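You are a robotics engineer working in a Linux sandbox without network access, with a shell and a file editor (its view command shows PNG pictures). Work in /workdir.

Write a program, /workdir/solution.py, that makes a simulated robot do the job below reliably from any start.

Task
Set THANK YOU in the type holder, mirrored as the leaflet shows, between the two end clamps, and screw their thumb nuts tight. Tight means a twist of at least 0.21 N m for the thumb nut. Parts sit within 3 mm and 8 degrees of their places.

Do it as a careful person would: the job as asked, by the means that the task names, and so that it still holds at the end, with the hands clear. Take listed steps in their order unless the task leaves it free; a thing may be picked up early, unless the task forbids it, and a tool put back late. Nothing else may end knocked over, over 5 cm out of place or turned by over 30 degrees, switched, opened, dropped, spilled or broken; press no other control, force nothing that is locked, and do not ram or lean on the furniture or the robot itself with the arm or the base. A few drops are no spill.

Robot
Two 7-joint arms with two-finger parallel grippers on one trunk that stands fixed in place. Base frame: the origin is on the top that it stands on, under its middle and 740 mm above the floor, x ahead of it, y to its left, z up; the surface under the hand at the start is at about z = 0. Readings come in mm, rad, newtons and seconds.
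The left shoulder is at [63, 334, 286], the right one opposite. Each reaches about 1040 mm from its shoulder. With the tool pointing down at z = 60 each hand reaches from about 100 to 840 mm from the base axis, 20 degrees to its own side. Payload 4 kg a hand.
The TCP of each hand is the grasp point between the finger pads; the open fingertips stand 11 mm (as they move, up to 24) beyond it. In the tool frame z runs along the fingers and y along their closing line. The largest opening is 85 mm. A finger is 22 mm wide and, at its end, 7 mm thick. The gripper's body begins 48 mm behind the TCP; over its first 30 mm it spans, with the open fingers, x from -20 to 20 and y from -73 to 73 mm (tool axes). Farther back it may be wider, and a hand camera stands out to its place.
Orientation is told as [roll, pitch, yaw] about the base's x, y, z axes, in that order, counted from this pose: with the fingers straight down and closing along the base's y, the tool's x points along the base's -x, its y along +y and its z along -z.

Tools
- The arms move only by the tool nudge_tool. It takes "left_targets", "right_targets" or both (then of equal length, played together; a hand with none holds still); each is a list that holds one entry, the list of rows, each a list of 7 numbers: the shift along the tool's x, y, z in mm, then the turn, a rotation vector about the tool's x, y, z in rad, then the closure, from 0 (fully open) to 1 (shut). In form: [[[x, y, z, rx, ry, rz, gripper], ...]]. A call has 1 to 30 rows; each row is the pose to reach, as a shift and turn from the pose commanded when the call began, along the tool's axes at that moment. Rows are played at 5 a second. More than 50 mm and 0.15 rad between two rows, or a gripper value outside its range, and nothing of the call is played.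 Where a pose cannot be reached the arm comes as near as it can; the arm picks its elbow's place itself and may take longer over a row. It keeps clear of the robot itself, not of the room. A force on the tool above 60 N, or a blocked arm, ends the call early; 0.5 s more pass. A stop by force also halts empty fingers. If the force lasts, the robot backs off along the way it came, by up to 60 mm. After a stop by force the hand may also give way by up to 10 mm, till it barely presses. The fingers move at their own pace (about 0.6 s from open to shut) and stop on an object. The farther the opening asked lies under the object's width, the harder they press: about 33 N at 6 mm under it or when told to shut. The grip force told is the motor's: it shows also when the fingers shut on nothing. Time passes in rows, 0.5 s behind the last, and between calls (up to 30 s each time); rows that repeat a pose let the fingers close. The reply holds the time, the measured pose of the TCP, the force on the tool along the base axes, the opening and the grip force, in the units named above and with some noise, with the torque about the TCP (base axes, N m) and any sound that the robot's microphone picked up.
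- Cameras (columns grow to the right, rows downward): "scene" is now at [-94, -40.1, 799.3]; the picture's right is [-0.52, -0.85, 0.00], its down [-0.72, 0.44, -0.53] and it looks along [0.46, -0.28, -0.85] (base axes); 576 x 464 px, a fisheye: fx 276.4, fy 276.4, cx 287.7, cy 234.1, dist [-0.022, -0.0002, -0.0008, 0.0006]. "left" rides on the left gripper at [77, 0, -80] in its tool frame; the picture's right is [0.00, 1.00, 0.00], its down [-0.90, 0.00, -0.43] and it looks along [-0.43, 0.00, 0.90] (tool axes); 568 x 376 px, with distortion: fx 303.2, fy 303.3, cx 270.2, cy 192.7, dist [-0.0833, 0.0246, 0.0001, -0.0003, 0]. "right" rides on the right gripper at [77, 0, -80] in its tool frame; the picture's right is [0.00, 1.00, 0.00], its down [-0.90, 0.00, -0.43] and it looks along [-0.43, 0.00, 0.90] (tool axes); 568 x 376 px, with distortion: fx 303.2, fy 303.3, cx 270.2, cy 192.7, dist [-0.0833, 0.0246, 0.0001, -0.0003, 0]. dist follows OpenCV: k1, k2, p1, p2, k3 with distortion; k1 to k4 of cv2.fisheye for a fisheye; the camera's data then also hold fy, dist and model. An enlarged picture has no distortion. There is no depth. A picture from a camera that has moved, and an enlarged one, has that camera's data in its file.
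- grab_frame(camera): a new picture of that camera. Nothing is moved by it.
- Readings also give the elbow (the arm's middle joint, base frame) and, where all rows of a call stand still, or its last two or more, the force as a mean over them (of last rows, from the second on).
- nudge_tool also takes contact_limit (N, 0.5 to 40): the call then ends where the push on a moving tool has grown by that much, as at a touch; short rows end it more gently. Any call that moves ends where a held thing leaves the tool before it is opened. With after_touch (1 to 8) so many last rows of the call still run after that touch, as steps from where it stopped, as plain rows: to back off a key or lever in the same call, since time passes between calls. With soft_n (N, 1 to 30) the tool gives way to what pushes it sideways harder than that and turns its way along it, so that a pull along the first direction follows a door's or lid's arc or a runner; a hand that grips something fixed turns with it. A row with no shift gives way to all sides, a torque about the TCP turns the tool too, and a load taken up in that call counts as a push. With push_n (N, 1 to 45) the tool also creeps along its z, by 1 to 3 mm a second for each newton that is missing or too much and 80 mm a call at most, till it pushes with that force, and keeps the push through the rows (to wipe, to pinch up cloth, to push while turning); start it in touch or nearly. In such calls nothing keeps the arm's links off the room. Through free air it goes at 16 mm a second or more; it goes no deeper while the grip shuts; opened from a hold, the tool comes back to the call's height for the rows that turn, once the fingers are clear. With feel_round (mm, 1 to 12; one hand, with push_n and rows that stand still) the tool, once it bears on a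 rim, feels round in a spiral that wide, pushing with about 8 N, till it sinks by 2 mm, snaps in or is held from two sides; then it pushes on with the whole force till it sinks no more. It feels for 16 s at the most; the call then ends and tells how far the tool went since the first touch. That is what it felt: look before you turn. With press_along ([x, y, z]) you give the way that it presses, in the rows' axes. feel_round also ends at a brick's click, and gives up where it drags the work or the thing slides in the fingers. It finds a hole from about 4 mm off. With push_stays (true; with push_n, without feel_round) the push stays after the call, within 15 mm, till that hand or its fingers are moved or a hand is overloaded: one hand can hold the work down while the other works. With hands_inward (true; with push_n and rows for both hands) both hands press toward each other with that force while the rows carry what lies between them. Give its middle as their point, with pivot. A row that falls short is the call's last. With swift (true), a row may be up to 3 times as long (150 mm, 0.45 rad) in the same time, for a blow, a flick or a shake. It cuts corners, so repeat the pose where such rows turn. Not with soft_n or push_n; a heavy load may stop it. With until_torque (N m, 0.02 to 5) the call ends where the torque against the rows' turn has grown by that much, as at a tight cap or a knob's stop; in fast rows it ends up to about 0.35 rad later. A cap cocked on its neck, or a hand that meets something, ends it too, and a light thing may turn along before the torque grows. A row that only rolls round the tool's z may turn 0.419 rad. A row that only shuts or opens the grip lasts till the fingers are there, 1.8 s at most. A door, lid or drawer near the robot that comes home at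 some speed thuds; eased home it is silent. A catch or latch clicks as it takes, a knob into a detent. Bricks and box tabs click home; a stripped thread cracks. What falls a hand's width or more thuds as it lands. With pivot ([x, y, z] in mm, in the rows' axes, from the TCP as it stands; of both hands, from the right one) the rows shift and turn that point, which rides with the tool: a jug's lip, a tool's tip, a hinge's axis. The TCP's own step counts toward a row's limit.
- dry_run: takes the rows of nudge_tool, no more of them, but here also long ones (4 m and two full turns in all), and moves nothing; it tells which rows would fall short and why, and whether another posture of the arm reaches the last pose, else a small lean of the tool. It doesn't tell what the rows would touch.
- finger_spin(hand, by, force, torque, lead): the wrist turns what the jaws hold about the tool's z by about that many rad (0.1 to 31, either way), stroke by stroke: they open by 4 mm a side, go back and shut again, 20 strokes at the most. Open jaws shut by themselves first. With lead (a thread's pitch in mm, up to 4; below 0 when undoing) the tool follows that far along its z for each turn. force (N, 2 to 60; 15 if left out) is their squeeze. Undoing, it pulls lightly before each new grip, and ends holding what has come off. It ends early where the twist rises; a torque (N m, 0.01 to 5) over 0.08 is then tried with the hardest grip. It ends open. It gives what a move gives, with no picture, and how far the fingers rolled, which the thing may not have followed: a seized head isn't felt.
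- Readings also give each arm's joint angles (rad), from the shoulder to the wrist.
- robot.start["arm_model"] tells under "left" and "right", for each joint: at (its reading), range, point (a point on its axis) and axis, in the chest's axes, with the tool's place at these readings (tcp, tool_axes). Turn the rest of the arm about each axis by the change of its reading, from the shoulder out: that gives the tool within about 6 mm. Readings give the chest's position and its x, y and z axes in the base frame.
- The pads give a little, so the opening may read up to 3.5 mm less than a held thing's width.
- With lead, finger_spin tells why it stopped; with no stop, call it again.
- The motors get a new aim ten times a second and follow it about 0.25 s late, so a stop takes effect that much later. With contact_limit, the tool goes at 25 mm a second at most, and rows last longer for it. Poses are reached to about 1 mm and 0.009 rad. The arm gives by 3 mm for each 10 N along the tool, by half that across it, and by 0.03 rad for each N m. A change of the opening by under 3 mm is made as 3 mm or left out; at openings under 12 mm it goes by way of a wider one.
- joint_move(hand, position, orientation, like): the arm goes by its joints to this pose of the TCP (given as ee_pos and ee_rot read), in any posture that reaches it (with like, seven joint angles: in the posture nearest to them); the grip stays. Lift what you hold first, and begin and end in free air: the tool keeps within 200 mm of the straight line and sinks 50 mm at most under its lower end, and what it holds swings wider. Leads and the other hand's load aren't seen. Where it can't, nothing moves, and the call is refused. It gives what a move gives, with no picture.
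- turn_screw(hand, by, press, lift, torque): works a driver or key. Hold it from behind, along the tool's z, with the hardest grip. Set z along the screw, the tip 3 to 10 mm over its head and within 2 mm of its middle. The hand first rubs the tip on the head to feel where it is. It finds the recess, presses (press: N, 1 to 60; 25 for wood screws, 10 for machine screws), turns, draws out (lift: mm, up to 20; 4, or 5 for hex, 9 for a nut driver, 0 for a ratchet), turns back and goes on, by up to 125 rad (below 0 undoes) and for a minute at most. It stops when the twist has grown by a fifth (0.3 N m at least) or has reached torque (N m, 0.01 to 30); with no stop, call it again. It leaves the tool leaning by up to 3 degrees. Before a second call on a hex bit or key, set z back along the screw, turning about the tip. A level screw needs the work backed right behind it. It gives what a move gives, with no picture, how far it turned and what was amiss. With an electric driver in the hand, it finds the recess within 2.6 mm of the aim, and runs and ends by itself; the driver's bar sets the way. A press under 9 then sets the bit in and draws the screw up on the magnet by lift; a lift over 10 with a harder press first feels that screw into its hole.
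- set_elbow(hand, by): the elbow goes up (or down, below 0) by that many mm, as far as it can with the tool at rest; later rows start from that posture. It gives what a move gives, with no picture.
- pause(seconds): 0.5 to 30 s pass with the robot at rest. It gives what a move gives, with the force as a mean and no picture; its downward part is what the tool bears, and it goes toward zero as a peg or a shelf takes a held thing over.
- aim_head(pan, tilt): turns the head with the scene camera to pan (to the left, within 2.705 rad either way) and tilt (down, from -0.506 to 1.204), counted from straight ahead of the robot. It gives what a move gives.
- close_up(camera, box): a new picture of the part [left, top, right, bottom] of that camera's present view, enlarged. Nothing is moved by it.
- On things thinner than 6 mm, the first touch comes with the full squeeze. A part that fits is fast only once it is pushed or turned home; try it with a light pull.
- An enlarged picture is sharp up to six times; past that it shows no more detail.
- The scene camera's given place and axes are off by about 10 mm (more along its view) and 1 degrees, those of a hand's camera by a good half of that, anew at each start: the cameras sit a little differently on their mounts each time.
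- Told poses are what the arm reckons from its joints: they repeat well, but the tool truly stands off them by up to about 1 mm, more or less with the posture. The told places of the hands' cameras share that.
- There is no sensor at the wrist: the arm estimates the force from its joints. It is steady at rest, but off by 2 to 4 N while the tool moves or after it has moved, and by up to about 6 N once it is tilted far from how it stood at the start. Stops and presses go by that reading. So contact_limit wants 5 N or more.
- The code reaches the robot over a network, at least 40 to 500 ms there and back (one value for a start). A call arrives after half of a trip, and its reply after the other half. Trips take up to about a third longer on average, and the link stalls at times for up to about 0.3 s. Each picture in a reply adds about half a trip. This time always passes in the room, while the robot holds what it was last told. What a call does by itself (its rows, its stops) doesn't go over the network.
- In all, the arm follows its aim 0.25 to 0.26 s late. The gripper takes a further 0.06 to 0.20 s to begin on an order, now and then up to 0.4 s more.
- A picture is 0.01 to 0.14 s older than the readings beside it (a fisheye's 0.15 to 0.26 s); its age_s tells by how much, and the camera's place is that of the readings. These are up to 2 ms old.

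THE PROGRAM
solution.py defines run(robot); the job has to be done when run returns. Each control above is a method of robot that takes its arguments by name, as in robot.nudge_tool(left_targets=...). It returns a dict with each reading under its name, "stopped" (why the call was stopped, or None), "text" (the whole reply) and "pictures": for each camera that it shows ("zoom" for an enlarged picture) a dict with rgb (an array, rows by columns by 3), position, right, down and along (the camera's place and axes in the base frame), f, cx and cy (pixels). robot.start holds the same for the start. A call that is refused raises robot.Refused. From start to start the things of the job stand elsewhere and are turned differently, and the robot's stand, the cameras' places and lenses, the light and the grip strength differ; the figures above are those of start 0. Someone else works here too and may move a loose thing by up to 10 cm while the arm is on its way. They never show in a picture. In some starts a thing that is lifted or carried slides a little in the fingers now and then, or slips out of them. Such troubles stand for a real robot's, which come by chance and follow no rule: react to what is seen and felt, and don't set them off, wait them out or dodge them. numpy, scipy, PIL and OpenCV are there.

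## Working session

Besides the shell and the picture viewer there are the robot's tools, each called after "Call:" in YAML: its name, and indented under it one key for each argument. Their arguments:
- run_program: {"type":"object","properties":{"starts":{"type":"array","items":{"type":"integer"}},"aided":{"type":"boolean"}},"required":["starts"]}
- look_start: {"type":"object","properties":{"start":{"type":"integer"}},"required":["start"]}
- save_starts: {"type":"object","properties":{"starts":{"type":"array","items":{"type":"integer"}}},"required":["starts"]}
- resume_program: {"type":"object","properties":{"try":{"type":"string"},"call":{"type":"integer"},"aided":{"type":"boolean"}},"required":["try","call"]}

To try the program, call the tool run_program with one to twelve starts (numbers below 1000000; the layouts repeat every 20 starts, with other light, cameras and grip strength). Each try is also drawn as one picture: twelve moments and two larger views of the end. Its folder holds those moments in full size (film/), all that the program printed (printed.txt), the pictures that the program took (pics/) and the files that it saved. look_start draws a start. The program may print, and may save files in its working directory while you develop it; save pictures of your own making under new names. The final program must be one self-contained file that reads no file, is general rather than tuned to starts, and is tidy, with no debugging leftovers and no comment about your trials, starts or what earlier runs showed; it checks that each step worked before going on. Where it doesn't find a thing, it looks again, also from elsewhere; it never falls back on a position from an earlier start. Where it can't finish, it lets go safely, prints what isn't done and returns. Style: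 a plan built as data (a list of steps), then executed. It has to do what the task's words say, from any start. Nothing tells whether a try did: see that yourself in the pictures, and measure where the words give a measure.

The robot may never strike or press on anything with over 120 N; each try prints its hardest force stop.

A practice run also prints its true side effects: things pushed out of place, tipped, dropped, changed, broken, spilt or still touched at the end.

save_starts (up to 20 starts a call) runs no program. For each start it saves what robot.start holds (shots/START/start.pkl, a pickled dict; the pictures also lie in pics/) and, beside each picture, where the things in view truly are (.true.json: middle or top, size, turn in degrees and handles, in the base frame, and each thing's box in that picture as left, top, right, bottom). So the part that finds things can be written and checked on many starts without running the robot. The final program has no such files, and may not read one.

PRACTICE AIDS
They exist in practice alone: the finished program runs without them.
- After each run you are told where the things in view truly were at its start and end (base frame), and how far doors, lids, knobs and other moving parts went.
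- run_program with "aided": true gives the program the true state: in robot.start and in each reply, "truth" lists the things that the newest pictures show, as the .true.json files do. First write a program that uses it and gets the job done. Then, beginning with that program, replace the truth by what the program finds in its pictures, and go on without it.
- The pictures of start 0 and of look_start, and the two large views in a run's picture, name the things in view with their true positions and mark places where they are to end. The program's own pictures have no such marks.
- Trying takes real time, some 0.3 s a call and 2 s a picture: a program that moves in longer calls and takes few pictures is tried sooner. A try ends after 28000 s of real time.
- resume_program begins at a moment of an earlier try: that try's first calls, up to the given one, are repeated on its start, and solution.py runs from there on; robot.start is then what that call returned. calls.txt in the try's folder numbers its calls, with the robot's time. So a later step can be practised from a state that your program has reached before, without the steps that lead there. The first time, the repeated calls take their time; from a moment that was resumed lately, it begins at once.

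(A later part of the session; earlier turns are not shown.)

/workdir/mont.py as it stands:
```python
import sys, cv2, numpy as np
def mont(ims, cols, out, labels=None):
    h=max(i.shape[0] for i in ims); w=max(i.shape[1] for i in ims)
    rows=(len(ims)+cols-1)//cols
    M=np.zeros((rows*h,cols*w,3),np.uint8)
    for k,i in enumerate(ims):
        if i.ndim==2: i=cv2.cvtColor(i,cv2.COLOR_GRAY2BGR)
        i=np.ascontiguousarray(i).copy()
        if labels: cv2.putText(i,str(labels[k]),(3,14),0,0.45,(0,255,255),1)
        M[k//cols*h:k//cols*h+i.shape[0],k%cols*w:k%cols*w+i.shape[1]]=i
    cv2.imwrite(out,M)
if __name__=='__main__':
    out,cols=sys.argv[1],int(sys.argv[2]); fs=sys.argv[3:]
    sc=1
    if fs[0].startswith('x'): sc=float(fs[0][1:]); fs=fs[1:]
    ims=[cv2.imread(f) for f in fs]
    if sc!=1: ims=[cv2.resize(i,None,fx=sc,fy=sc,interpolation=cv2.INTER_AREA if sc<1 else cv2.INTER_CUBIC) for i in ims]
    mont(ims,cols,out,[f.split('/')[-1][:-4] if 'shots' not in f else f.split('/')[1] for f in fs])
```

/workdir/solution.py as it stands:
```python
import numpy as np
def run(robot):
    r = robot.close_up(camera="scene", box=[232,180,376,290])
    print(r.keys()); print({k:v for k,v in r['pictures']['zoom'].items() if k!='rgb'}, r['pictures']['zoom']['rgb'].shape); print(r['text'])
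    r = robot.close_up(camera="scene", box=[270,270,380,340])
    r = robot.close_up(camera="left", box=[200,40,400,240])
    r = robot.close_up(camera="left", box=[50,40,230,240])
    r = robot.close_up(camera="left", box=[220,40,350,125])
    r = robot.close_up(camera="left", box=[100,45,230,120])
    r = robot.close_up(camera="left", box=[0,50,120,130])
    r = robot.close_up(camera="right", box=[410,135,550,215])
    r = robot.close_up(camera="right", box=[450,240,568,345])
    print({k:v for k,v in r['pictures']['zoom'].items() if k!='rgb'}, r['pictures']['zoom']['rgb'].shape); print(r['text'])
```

View /workdir/tmp/a.png

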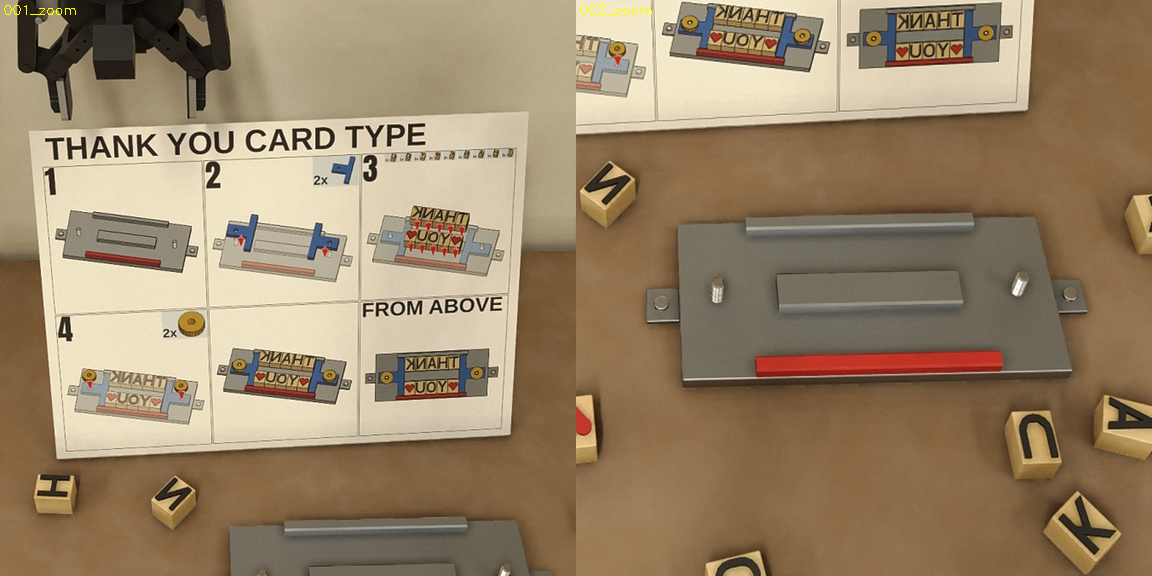

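View /workdir/tmp/b.png

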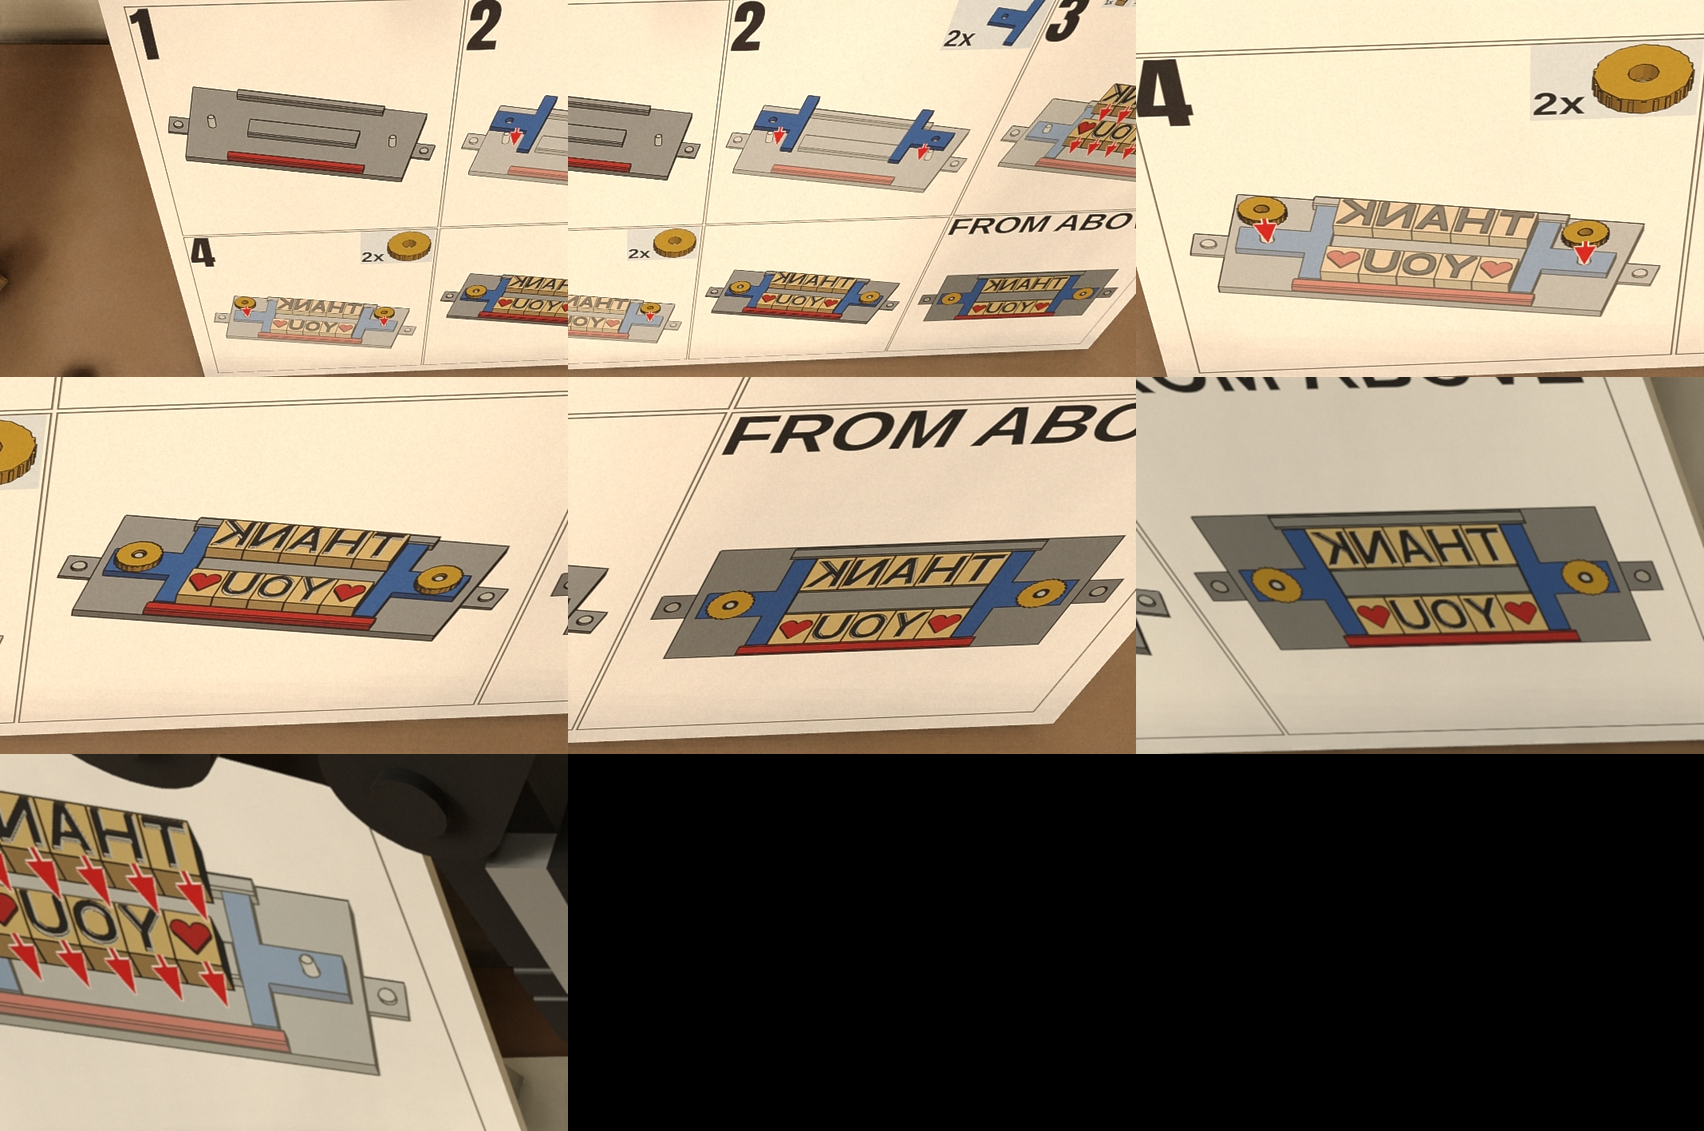

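```bash
cd /workdir; python3 mont.py tmp/a.png 3 $(for s in 0 2 3 4 5 6 7 8 9; do echo shots/$s/pics/000_scene.png; done); python3 mont.py tmp/b.png 3 $(for s in 10 11 12 13 14 16 17 18 19; do echo shots/$s/pics/000_scene.png; done)
python3 - <<'EOF'
import pickle
for s in range(20):
    try: d=pickle.load(open(f'shots/{s}/start.pkl','rb'))
    except: continue
    p=d['pictures']
    print(s,d['left_ee_pos'],d['left_ee_rot'],d['right_ee_pos'],d['right_ee_rot'],d['chest position'],d['head pan, tilt'],p['scene']['position'],p['scene']['f'],p['left']['f'],p['left']['rgb'].shape,p['scene']['rgb'].shape, d['arm_model']['left']['point'][0])
EOF
```

```text
0 [377.1, -4.1, 270.2] [0.0, -0.002, 0.0] [466.2, -524.1, 284.8] [0.0, 0.0, 0.0] [0.0, -0.1, 285.8] [-0.546, 1.009] [-94.  -40.1 799.3] 276.4 303.2 (376, 568, 3) (464, 576, 3) [60.0, 330.0, -128.3]
1 [541.1, 45.6, 345.3] [0.0, 0.0, -0.001] [474.3, -430.4, 255.6] [0.0, 0.0, 0.0] [0.0, 0.0, 285.8] [-0.037, 0.836] [-71.1  -3.2 813.5] 276.4 303.2 (376, 568, 3) (464, 576, 3) [60.0, 330.0, -128.3]
2 [536.1, 87.5, 310.6] [0.0, 0.0, -0.002] [427.6, -336.7, 294.4] [0.0, -0.002, -0.004] [-0.3, -0.1, 285.8] [-0.145, 1.201] [-99.3  -8.9 785.9] 276.4 303.2 (376, 568, 3) (464, 576, 3) [60.0, 330.0, -128.3]
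3 [496.9, 544.4, 258.0] [0.0, 0.0, 0.0] [375.2, 28.0, 353.5] [0.002, 0.0, -0.001] [-0.0, 0.0, 285.9] [0.216, 1.201] [-100.    13.2  785.9] 276.4 303.2 (376, 568, 3) (464, 576, 3) [60.0, 330.0, -128.3]
4 [542.5, -32.5, 292.7] [0.0, 0.0, 0.0] [395.2, -436.8, 335.5] [0.002, -0.002, -0.002] [-0.1, 0.1, 285.7] [0.106, 1.201] [-98.9   6.5 785.9] 276.4 303.2 (376, 568, 3) (464, 576, 3) [60.0, 330.0, -128.3]
5 [393.9, 375.3, 318.9] [0.0, -0.002, 0.002] [376.4, -4.9, 332.3] [0.0, 0.002, -0.004] [-0.1, -0.1, 285.7] [0.185, 1.063] [-88.2  13.4 795.1] 276.4 303.2 (376, 568, 3) (464, 576, 3) [60.0, 330.0, -128.3]
6 [537.1, 86.5, 270.5] [0.0, -0.002, 0.002] [479.5, -369.7, 335.6] [-0.002, -0.002, 0.0] [0.1, 0.1, 285.8] [-0.628, 0.881] [-90.4 -50.6 809.5] 276.4 303.2 (376, 568, 3) (464, 576, 3) [60.0, 330.0, -128.3]
7 [416.5, 453.7, 330.7] [0.0, 0.0, 0.002] [370.0, 66.8, 227.4] [0.002, 0.0, 0.0] [0.0, 0.0, 285.7] [0.113, 1.065] [-87.6   8.2 795. ] 276.4 303.2 (376, 568, 3) (464, 576, 3) [60.0, 330.0, -128.3]
8 [540.5, 57.5, 340.4] [0.0, 0.0, 0.0] [513.4, -397.1, 250.6] [0.0, 0.0, 0.0] [-0.0, -0.2, 285.7] [-0.361, 1.021] [-88.7 -27.  798.2] 276.4 303.2 (376, 568, 3) (464, 576, 3) [60.0, 330.0, -128.3]
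9 [372.8, 53.5, 316.4] [-0.002, 0.0, 0.0] [363.5, -281.8, 354.3] [-0.002, 0.002, 0.002] [0.2, 0.0, 285.9] [-0.524, 0.864] [-84.5 -43.7 811.1] 276.4 303.2 (376, 568, 3) (464, 576, 3) [60.0, 330.0, -128.3]
10 [543.3, 18.1, 282.5] [0.0, 0.0, 0.0] [492.2, -569.3, 264.6] [0.0, 0.0, 0.0] [0.2, -0.0, 285.7] [-0.391, 0.742] [-72.8 -36.  822.2] 276.4 303.2 (376, 568, 3) (464, 576, 3) [60.0, 330.0, -128.3]
11 [374.1, -42.9, 276.6] [0.002, 0.0, -0.002] [433.0, -615.6, 247.7] [-0.002, 0.0, 0.0] [-0.1, -0.1, 285.8] [-0.115, 0.876] [-74.1 -10.  810. ] 276.4 303.2 (376, 568, 3) (464, 576, 3) [60.0, 330.0, -128.3]
12 [416.5, 626.7, 324.6] [0.0, 0.0, 0.0] [371.0, 62.0, 227.0] [0.0, 0.0, 0.0] [0.1, 0.0, 286.0] [-0.038, 1.201] [-98.7  -2.4 785.9] 276.4 303.2 (376, 568, 3) (464, 576, 3) [60.0, 330.0, -128.3]
13 [543.4, -11.0, 307.4] [0.0, 0.0, 0.002] [380.4, -486.0, 308.5] [-0.002, 0.0, 0.002] [0.0, -0.2, 285.8] [-0.08, 1.155] [-94.9  -5.2 788.7] 276.4 303.2 (376, 568, 3) (464, 576, 3) [60.0, 330.0, -128.3]
14 [375.7, 20.9, 268.6] [0.0, 0.0, 0.0] [502.3, -546.1, 302.6] [-0.001, 0.0, 0.0] [-0.1, -0.1, 285.8] [-0.501, 0.731] [-76.7 -45.6 823.3] 276.4 303.2 (376, 568, 3) (464, 576, 3) [60.0, 330.0, -128.3]
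16 [447.3, 107.5, 285.4] [0.0, 0.0, 0.0] [470.7, -272.2, 332.5] [0.002, -0.002, -0.002] [-0.1, 0.0, 285.9] [-0.206, 1.201] [-99.9 -12.5 786. ] 276.4 303.2 (376, 568, 3) (464, 576, 3) [60.0, 330.0, -128.3]
17 [452.1, -83.2, 349.2] [0.0, 0.0, 0.0] [452.5, -600.7, 289.4] [0.0, 0.0, 0.0] [-0.0, -0.1, 285.8] [-0.581, 1.063] [-99.  -40.1 795.2] 276.4 303.2 (376, 568, 3) (464, 576, 3) [60.0, 330.0, -128.3]
18 [543.4, 1.0, 298.2] [0.0, 0.0, 0.0] [424.8, -620.9, 264.1] [0.001, 0.0, -0.002] [0.3, 0.0, 285.8] [-0.738, 1.201] [-114.6  -41.3  786. ] 276.4 303.2 (376, 568, 3) (464, 576, 3) [60.0, 330.0, -128.3]
19 [375.3, -22.0, 338.2] [0.0, 0.0, 0.0] [466.0, -587.1, 276.6] [0.0, 0.0, -0.002] [-0.0, -0.2, 285.8] [-0.382, 1.201] [-103.1  -22.8  785.9] 276.4 303.2 (376, 568, 3) (464, 576, 3) [60.0, 330.0, -128.3]
```

View /workdir/tmp/a.png

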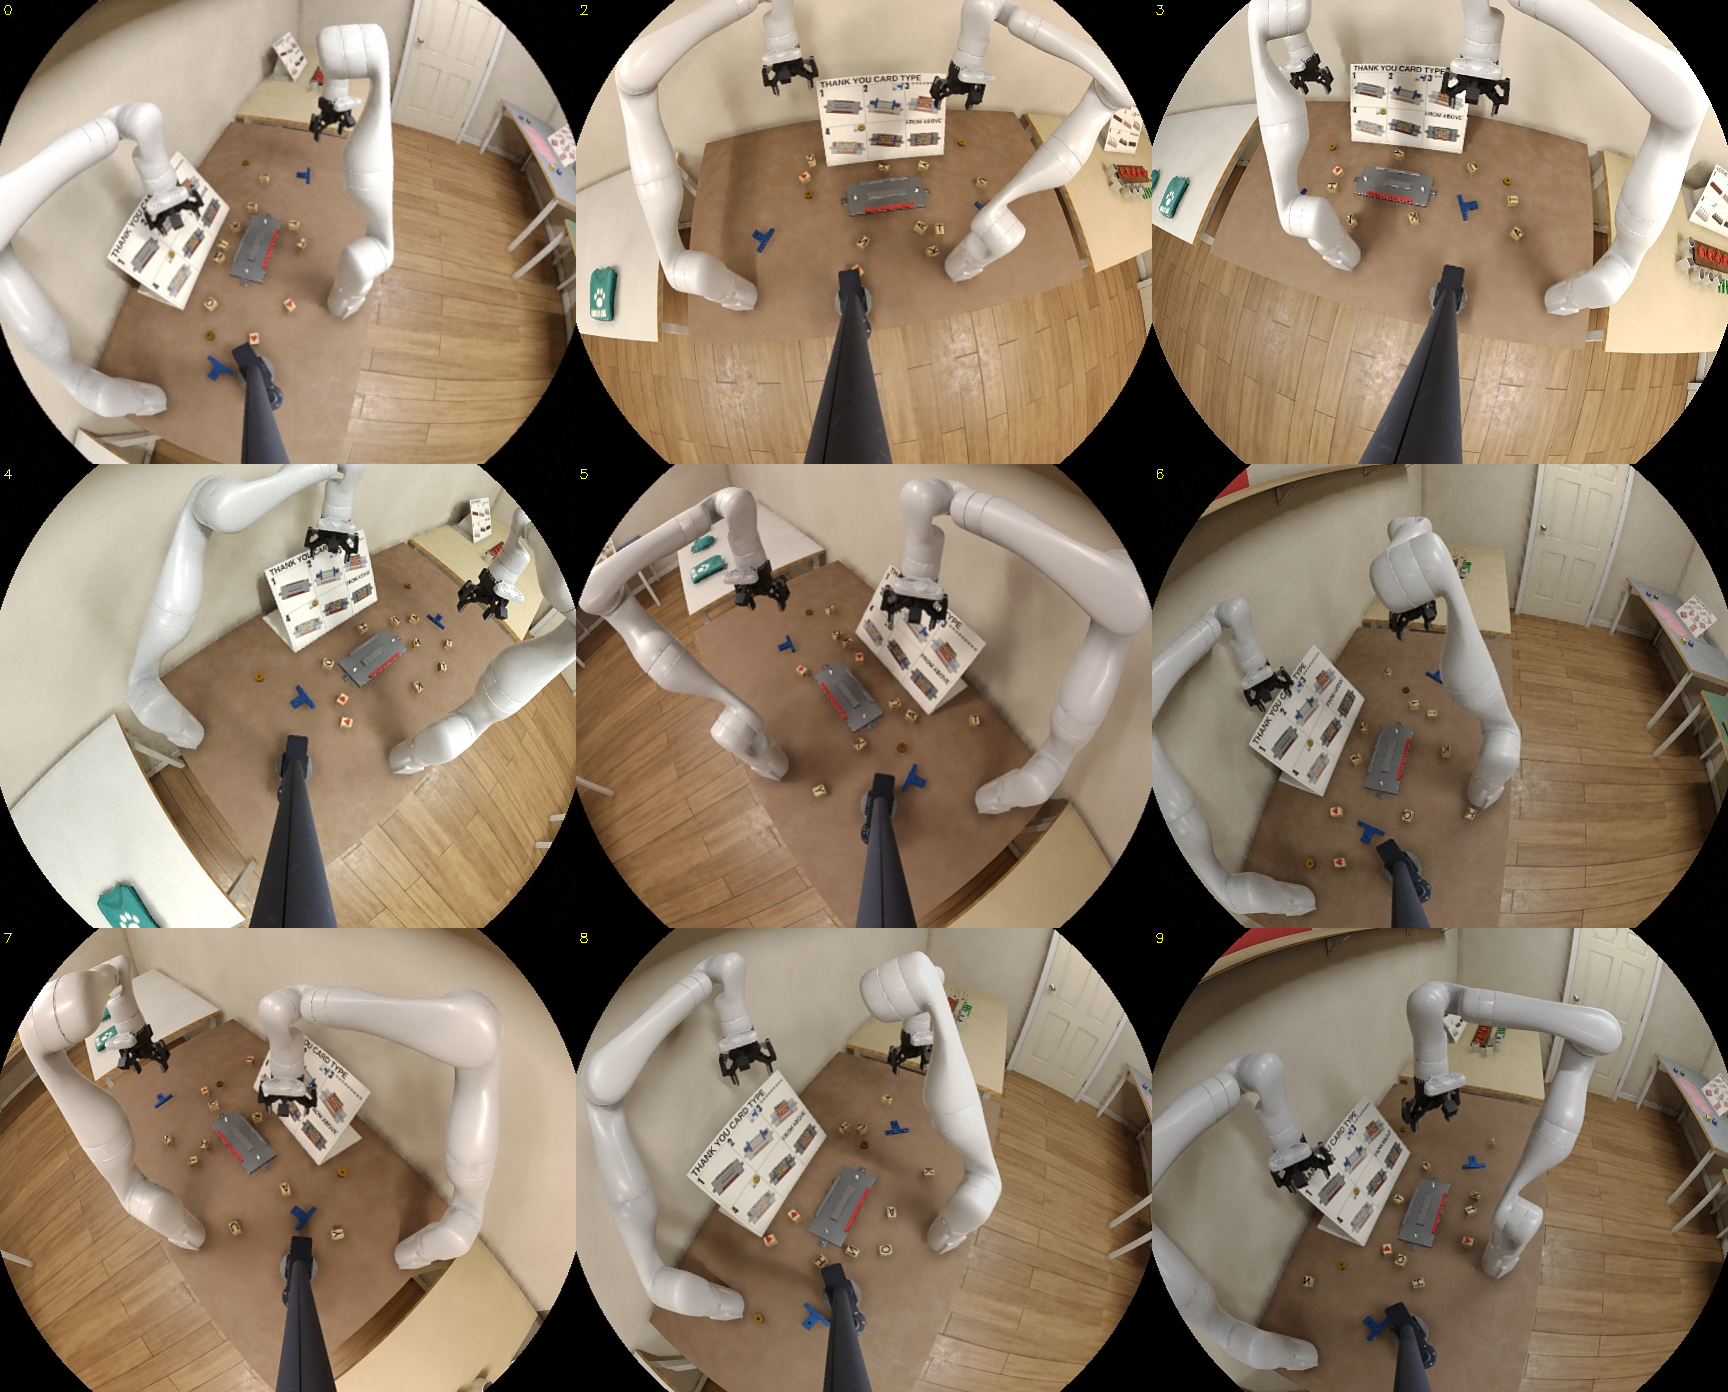

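View /workdir/tmp/b.png

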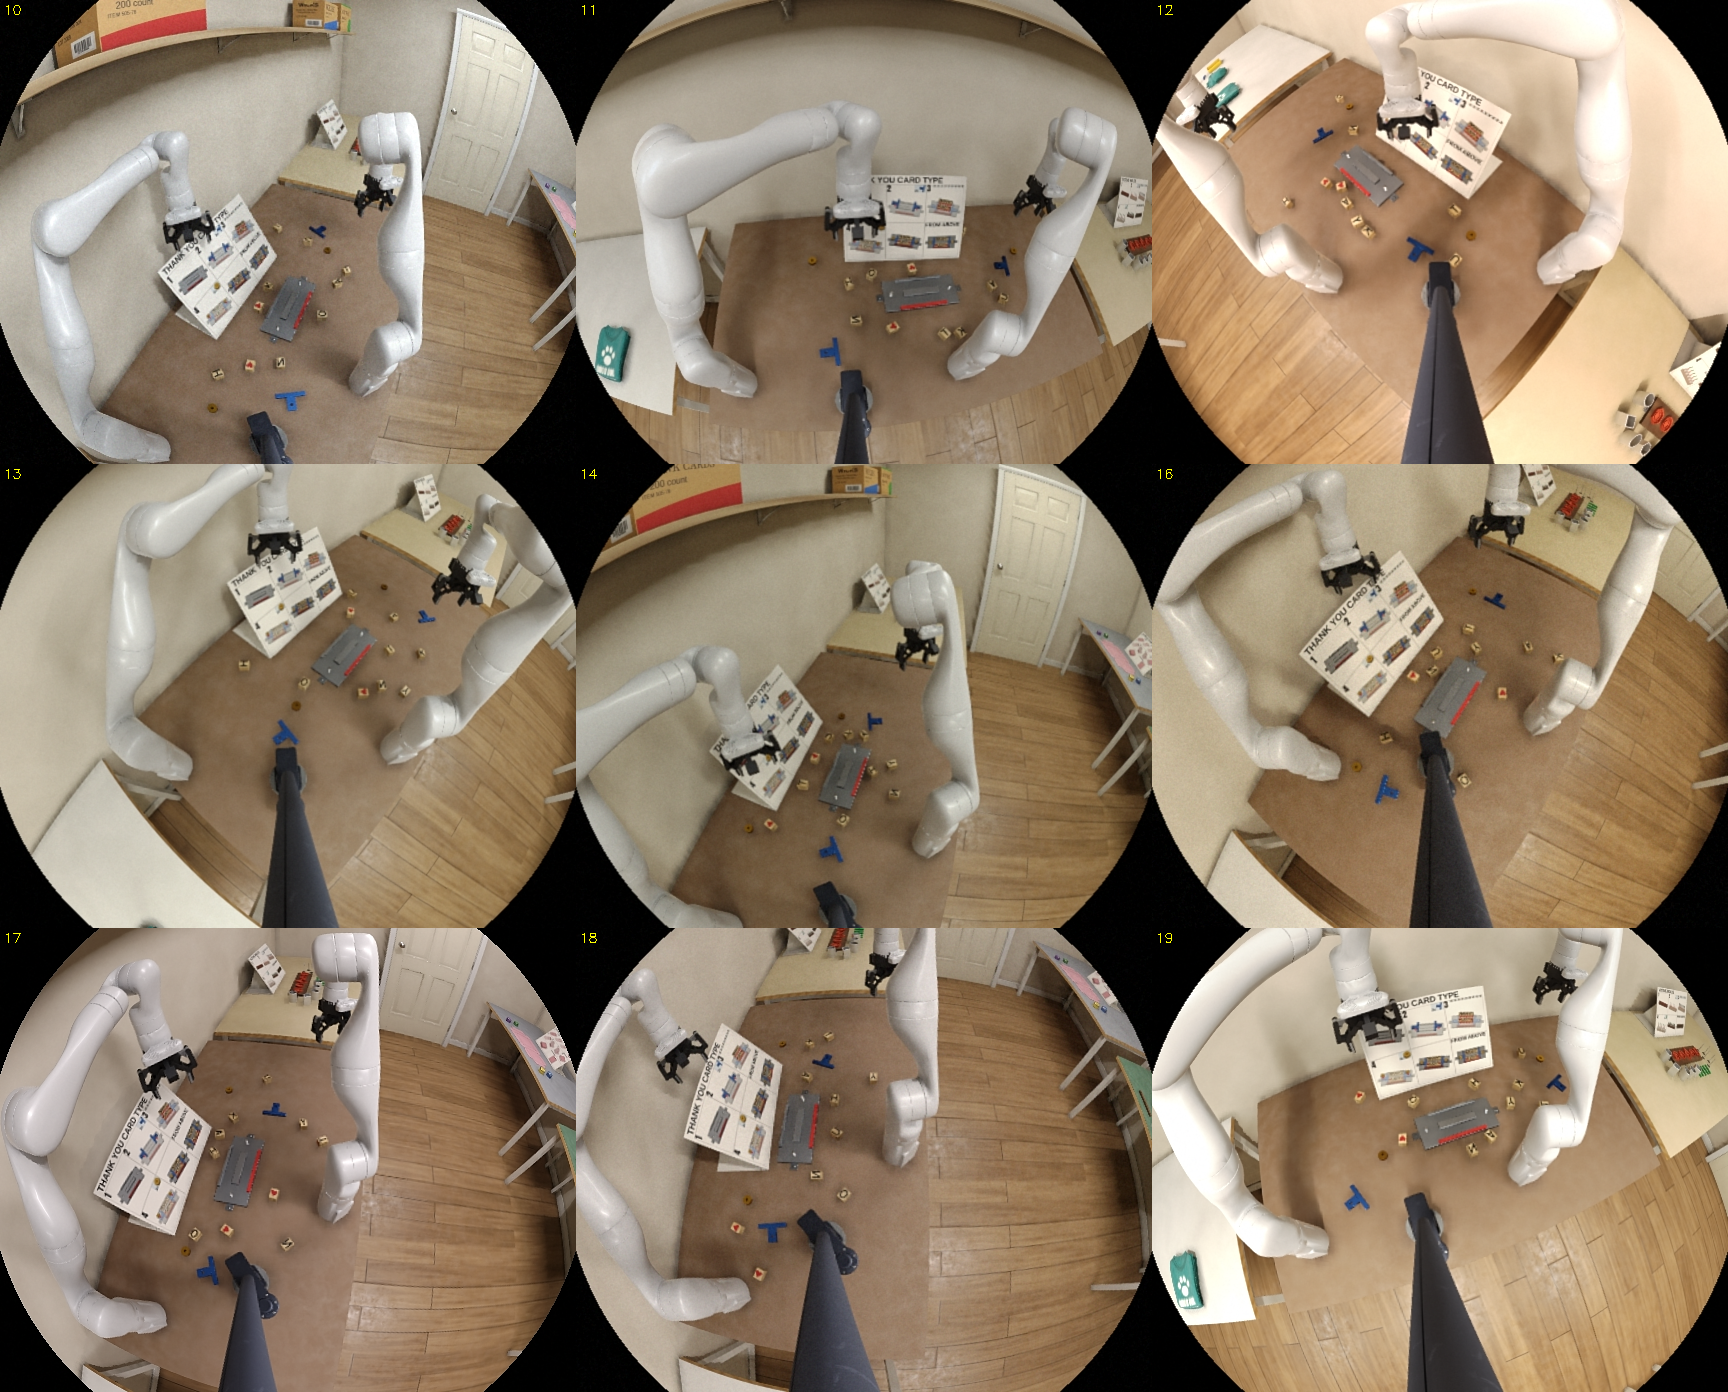

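Call:
run_program:
  starts: [1]

```text
start 1: the program ran to its end; ended at 22 s after 28 calls; force stops 0; side effects: none; picture: runs/004_start1/film.png
truly, at the start (base frame, mm): letter t block middle [558.0, -511.0, 14.0], turned -43.0 degrees; letter h block middle [414.0, 126.0, 14.0], turned 176.0 degrees; letter a block middle [231.0, -298.0, 14.0], turned 164.0 degrees; letter n block middle [403.0, 22.0, 14.0], turned 49.0 degrees; letter k block middle [170.0, -256.0, 14.0], turned 129.0 degrees; heart block middle [511.0, 297.0, 14.0], turned 58.0 degrees; letter y block middle [371.0, -354.0, 14.0], turned 92.0 degrees; letter o block middle [146.0, -52.0, 14.0], turned -169.0 degrees; letter u block middle [222.0, -238.0, 14.0], turned 91.0 degrees; heart block middle [238.0, 42.0, 14.0], turned 96.0 degrees; end clamp middle [296.0, 266.0, 5.0], turned 114.0 degrees; end clamp middle [286.0, -493.0, 5.0], turned -74.0 degrees; thumb nut middle [441.0, 216.0, 7.0], turned -88.0 degrees; thumb nut middle [400.0, -523.0, 7.0], turned -26.0 degrees; leaflet middle [560.0, -77.0, 133.0], turned -88.0 degrees
truly, at the end (base frame, mm): letter h block middle [414.0, 126.0, 14.0], turned 176.0 degrees; letter a block middle [231.0, -298.0, 14.0], turned 164.0 degrees; letter n block middle [403.0, 22.0, 14.0], turned 49.0 degrees; letter k block middle [170.0, -256.0, 14.0], turned 129.0 degrees; heart block middle [511.0, 297.0, 14.0], turned 58.0 degrees; letter y block middle [371.0, -354.0, 14.0], turned 92.0 degrees; letter o block middle [146.0, -52.0, 14.0], turned -169.0 degrees; letter u block middle [222.0, -238.0, 14.0], turned 91.0 degrees; heart block middle [238.0, 42.0, 14.0], turned 96.0 degrees; end clamp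 middle [296.0, 266.0, 5.0], turned 114.0 degrees; end clamp middle [286.0, -493.0, 5.0], turned -74.0 degrees; thumb nut middle [441.0, 216.0, 7.0], turned -88.0 degrees; thumb nut middle [400.0, -523.0, 7.0], turned -26.0 degrees; leaflet middle [560.0, -77.0, 133.0], turned -88.0 degrees
ft_wrist_torque', 'left_width', 'left_gripper_force', 'left_joint angles', 'left_elbow', 'right_ee_pos', 'right_ee_rot', 'right_force', 'right_wrist_torque', 'right_width', 'right_gripper_force', 'right_joint angles', 'right_elbow', "right joints allow a turn about the tool's z of", 'chest position', 'chest axes', 'head pan, tilt', 'pictures'])
{'stopped': None, 'text': 'right hand would fall short: row 2, 3, 4 (row 2: joint 4 at its end (1 is at the shoulder); short by 37.0 mm and 0.0 rad; no clear posture reaches the last pose from here)', 'right hand would fall short': 'row 2, 3, 4 (row 2: joint 4 at its end (1 is at the shoulder); short by 37.0 mm and 0.0 rad; no clear posture reaches the last pose from here)', 'pictures': {}} 1.2586092948913574
{'stopped': None, 'text': 'every row is in reach', 'every row is in reach': '', 'pictures': {}} 0.27233457565307617
{'stopped': None, 'text': 'every row is in reach', 'every row is in reach': '', 'pictures': {}} 0.32787322998046875
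{'stopped': None, 'text': 'right hand would fall short: row 2 (row 2: joint 6, 7 at its end (1 is at the shoulder); short by 2.0 mm and 0.593 rad; another posture of the arm reaches the last pose)', 'right hand would fall short': 'row 2 (row 2: joint 6, 7 at its end (1 is at the shoulder); short by 2.0 mm and 0.593 rad; another posture of the arm reaches the last pose)', 'pictures': {}} 0.6488053798675537
go right [ 340 -170  170] [0 0 0] -> [339.2, -170.1, 170.8] [0.002, 0.002, -0.001] F [0.6, -0.5, -1.0] w 85.1 None [] t 4.2 1.8
go right [ 340 -170  170] [0 0 0] -> [340.4, -169.7, 170.2] [0.005, 0.0, -0.002] F [-1.7, 1.5, -1.6] w 85.1 None [] t 5.1 0.8
2.961697578430176
go right [ 310 -170  110] [0 0 0] -> [309.7, -171.1, 109.9] [-0.005, 0.002, 0.007] F [1.3, -0.2, 1.2] w 85.1 None [] t 7.2 1.2
2.955188035964966
go right [ 290 -100  110] [0.  0.  0.8] -> [290.6, -99.2, 110.2] [0.0, 0.003, 0.801] F [0.4, -0.2, 1.4] w 85.1 None [] t 10.0 1.9
3.392970561981201
go right [ 310 -230  110] [ 0.   0.  -0.8] -> [309.2, -230.2, 110.1] [0.006, 0.0, -0.806] F [1.0, 0.7, 0.2] w 85.1 None [] t 14.0 3.2
2.9965646266937256
go right [ 330 -493  110] [0 0 0] -> [330.5, -493.6, 109.8] [0.005, 0.0, 0.002] F [0.7, 1.4, -0.2] w 85.1 None [] t 16.9 3.2
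go right [ 440 -523  110] [0 0 0] -> [440.4, -522.1, 109.4] [-0.002, 0.005, 0.003] F [-0.4, 1.2, 0.9] w 85.1 None [] t 18.5 1.6
go right [ 255 -268  110] [0 0 0] -> [266.4, -282.7, 109.3] [0.0, -0.004, -0.002] F [0.6, -1.7, -0.8] w 85.1 None [] t 22.1 4.4
```

```bash
cd /workdir; head -24 runs/004_start1/printed.txt | cut -c1-400; ls runs/004_start1/pics | grep png | tr '\n' ' '; python3 mont.py tmp/a.png 3 $(ls runs/004_start1/pics/*zoom.png)
```

```text
go right [ 400 -330  255] [0 0 0] -> [399.9, -329.7, 254.5] [-0.004, -0.005, -0.002] F [1.8, 0.6, 0.7] w 85.1 None [] t 1.2 1.3
t: 1.2
left_ee_pos: [541.2, 45.5, 345.1]
left_ee_rot: [0.0, 0.001, -0.001]
left_force: [0.0, -0.1, 0.0]
left_wrist_torque: [0.0, 0.01, 0.0]
left_width: 85.1
left_gripper_force: 0.0
left_joint angles: [0.379, 0.653, -0.372, 0.848, 0.223, 1.672, 2.485]
left_elbow: [298.0, 242.1, 622.2]
right_ee_pos: [399.9, -329.7, 254.5]
right_ee_rot: [-0.004, -0.005, -0.002]
right_force: [1.8, 0.6, 0.7]
right_wrist_torque: [-0.1, 0.22, 0.07]
right_width: 85.1
right_gripper_force: 0.0
right_joint angles: [0.703, 0.155, 0.815, 1.915, -0.122, 1.119, -2.985]
right_elbow: [118.2, -291.0, 701.1]
right joints allow a turn about the tool's z of: [1.222, -6.109]
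chest position: [0.0, 0.0, 285.8]
chest axes: [[1.0, 0.0, 0.0], [0.0, 1.0, 0.0], [0.0, 0.0, 1.0]]
head pan, tilt: [-0.037, 0.836]
dict_keys(['stopped', 'text', 't', 'left_ee_pos', 'left_ee_rot', 'left_force', 'left_wrist_torque', 'left_width', 'left_gripper_force', 'left_joint angles', 'left_elbow', 'right_ee_pos', 'right_ee_rot', 'right_force', 'right_wrist_torque', 'right_width', 'right_gripper_force', 'right_joint angles', 'right_elbow', "right joints allow a turn about the tool's z of", 'chest position', 'chest axes', 'h
{'stopped': None, 'text': 'right hand would fall short: row 2, 3, 4 (row 2: joint 4 at its end (1 is at the shoulder); short by 37.0 mm and 0.0 rad; no clear posture reaches the last pose from here)', 'right hand would fall short': 'row 2, 3, 4 (row 2: joint 4 at its end (1 is at the shoulder); short by 37.0 mm and 0.0 rad; no clear posture reaches the last pose from here)', 'pictures': {}} 1.2586
000_left.png 000_right.png 000_scene.png 009_zoom.png 010_zoom.png 011_zoom.png 013_zoom.png 014_zoom.png 015_zoom.png 017_zoom.png 019_zoom.png 020_zoom.png 022_zoom.png 023_zoom.png 024_zoom.png 027_zoom.png 029_zoom.png 032_zoom.png 
```

View /workdir/tmp/a.png

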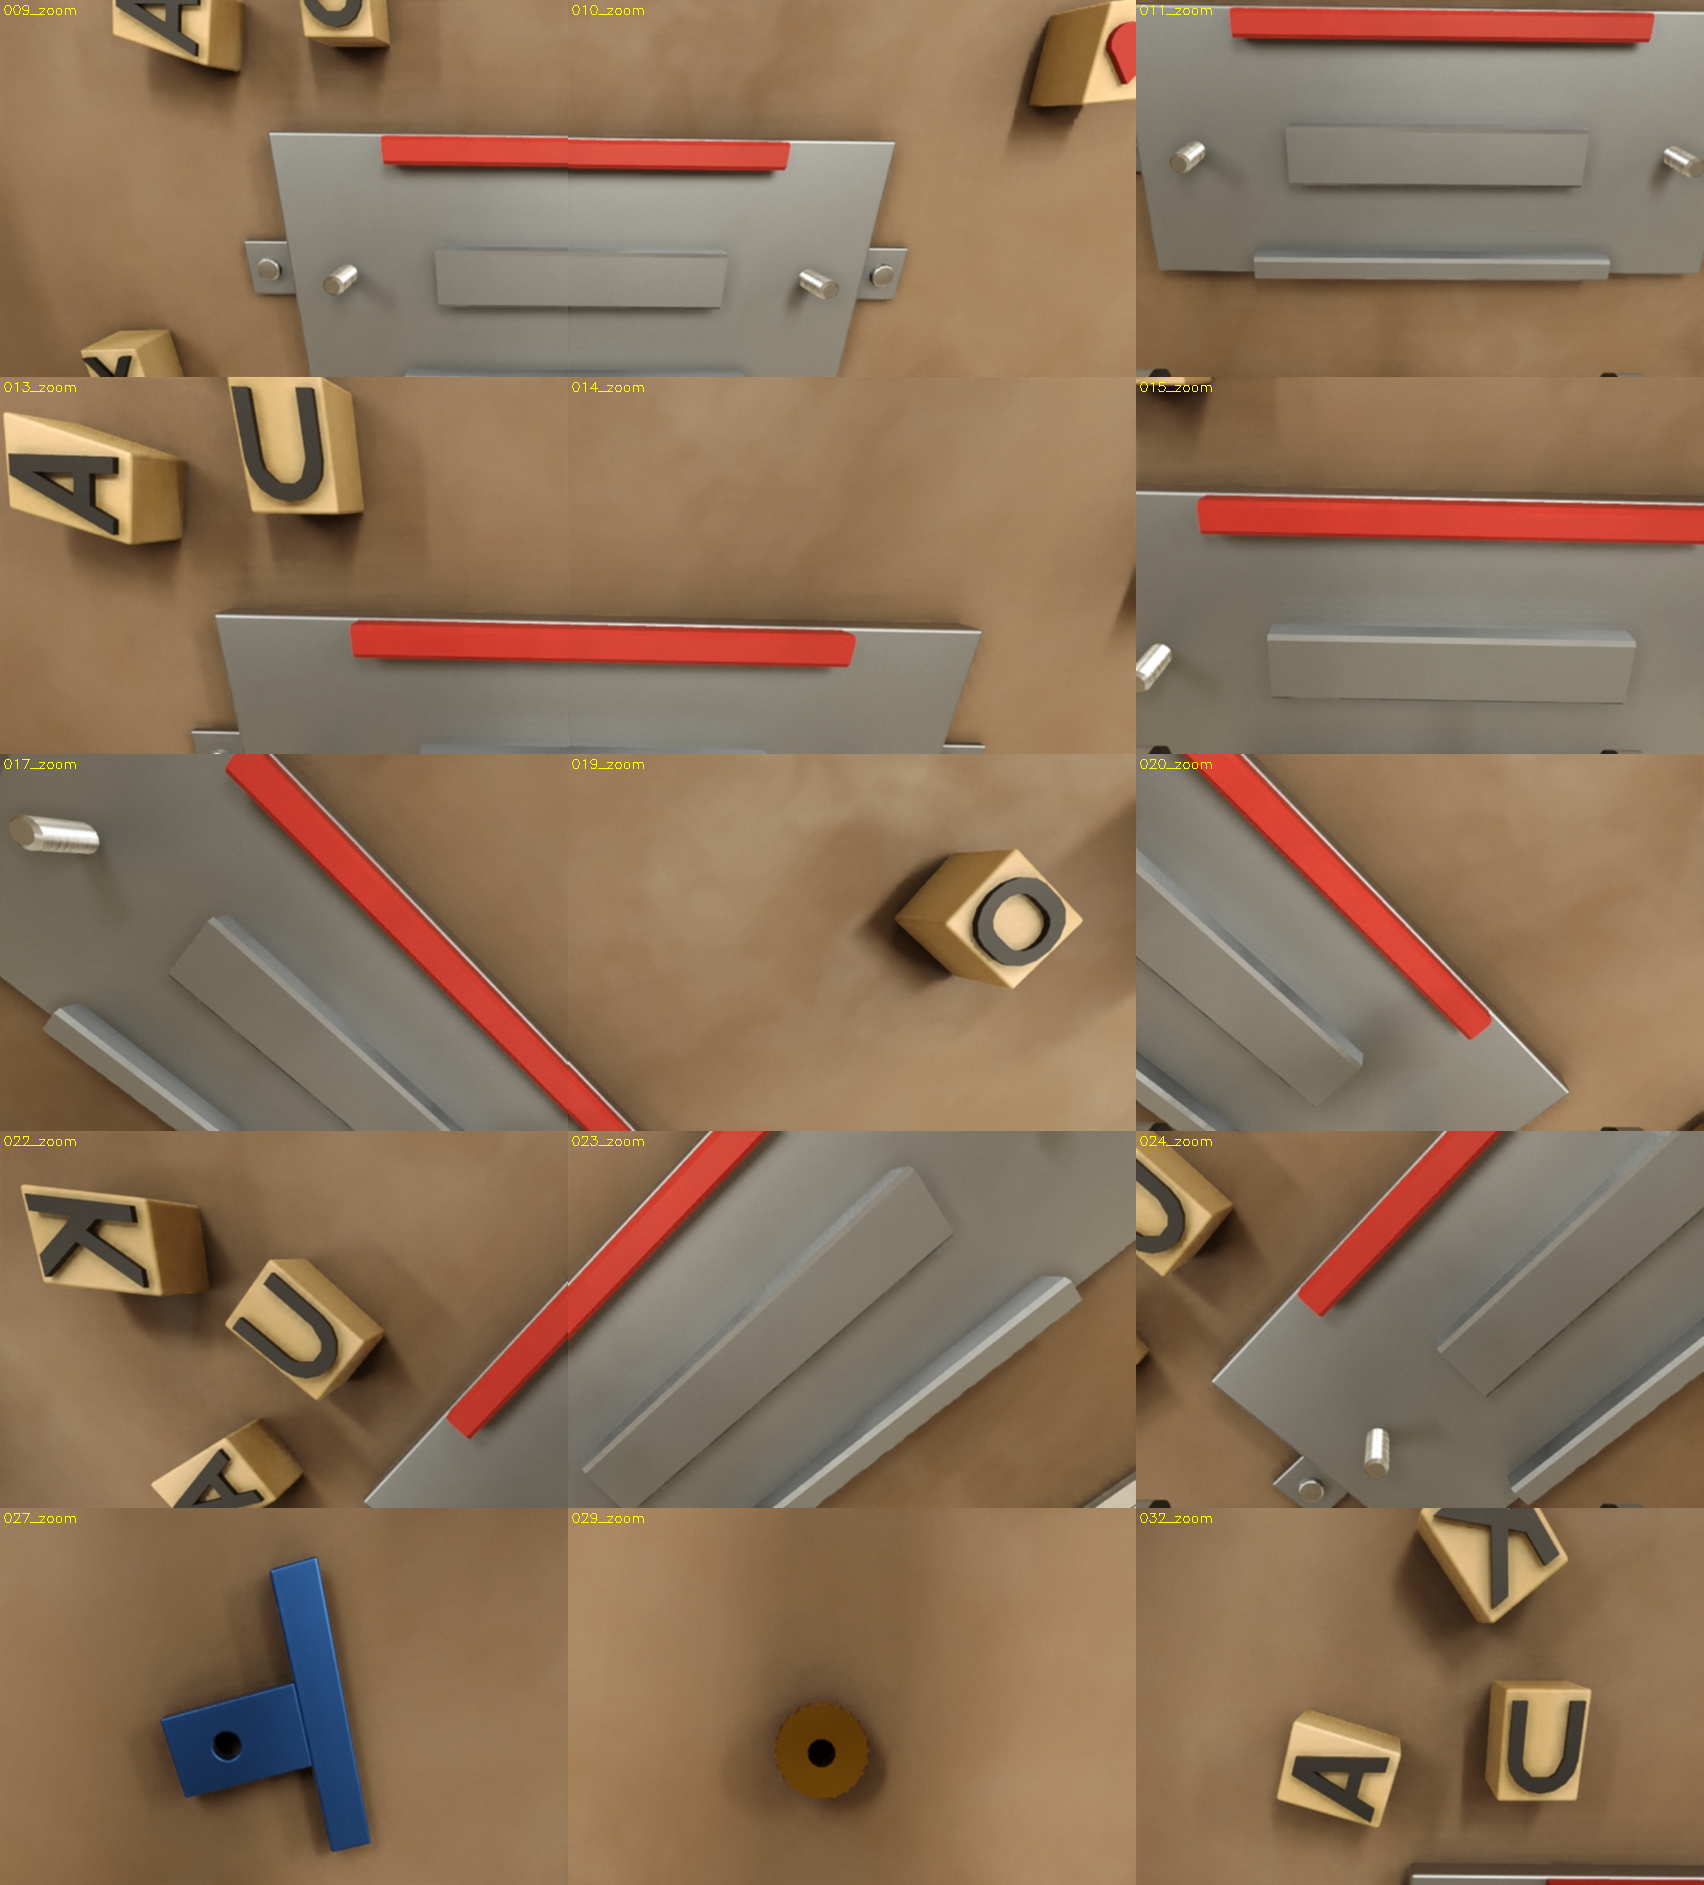

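```bash
cd /workdir; cat explib.py > solution.py; cat >> solution.py <<'EOF'
import pickle
def box_for(e,h,pts,margin=6):
    p,R=e.pose(h)
    c=p+R@np.array([77,0,-80.]); A=np.array([[0,1,0],[-0.9026,0,-0.4306],[-0.4306,0,0.9026]])@R.T
    q=(np.array(pts,float)-c)@A.T; uv=q[:,:2]/q[:,2:]
    r2=(uv**2).sum(1,keepdims=True); uv=uv*(1-0.0833*r2+0.0246*r2*r2)*303.2+[270.2,192.7]
    lo=np.maximum(uv.min(0)-margin,0); hi=np.minimum(uv.max(0)+margin,[568,376])
    return [int(lo[0]),int(lo[1]),int(hi[0]),int(hi[1])]
def run(robot):
    e=Ex(robot); log=[]
    def shot(h,box,tag):
        r=robot.close_up(camera=h,box=box) if box else robot.grab_frame(camera=h)
        p=r['pictures'].get('zoom') or r['pictures'][h]
        log.append(dict(tag=tag,h=h,box=box,pic=p,read={k:v for k,v in e.last.items() if k not in('pictures','text')}))
    H=np.array([322,-148,8.])
    e.go('right',[400,-330,200],[0,0,0])
    for g in [0,0.3,0.6,0.9]:
        e.go('right',[400,-330,200],[0,0,0],g=g); r=robot.pause(seconds=0.6); e.last.update(r); print(r['right_width'])
        shot('right',None,'fing'); shot('right',[130,190,410,376],'fing')
    for yaw,z,tilt in [(0,170,0),(0.8,130,0),(1.57,130,0),(2.4,130,0),(3.14,130,0),(1.57,170,0.4),(-0.8,130,0),(0,130,-0.4)]:
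        R=rpy2R([0,tilt,yaw]); 
        d=R@np.array([-0.2,0,0.98]); cam=H-d*(z+80); p=cam-R@np.array([77,0,-80.])
        if yaw==-0.8: e.go('right',[340,-170,170],[0,0,0.4])
        e.go('right',p,[0,tilt,yaw],g=0); r=robot.pause(seconds=0.5); e.last.update(r)
        shot('right',None,'full')
        for y in [-90,0,90]:
            c=H+[0,y,0]
            b=box_for(e,'right',[c+[a,b,0] for a in(-58,58) for b in(-50,50)])
            if b[2]-b[0]>30 and b[3]-b[1]>30: shot('right',b,'holder')
    pickle.dump(log,open('log1.pkl','wb'))
EOF
```

```text
(no output)
```

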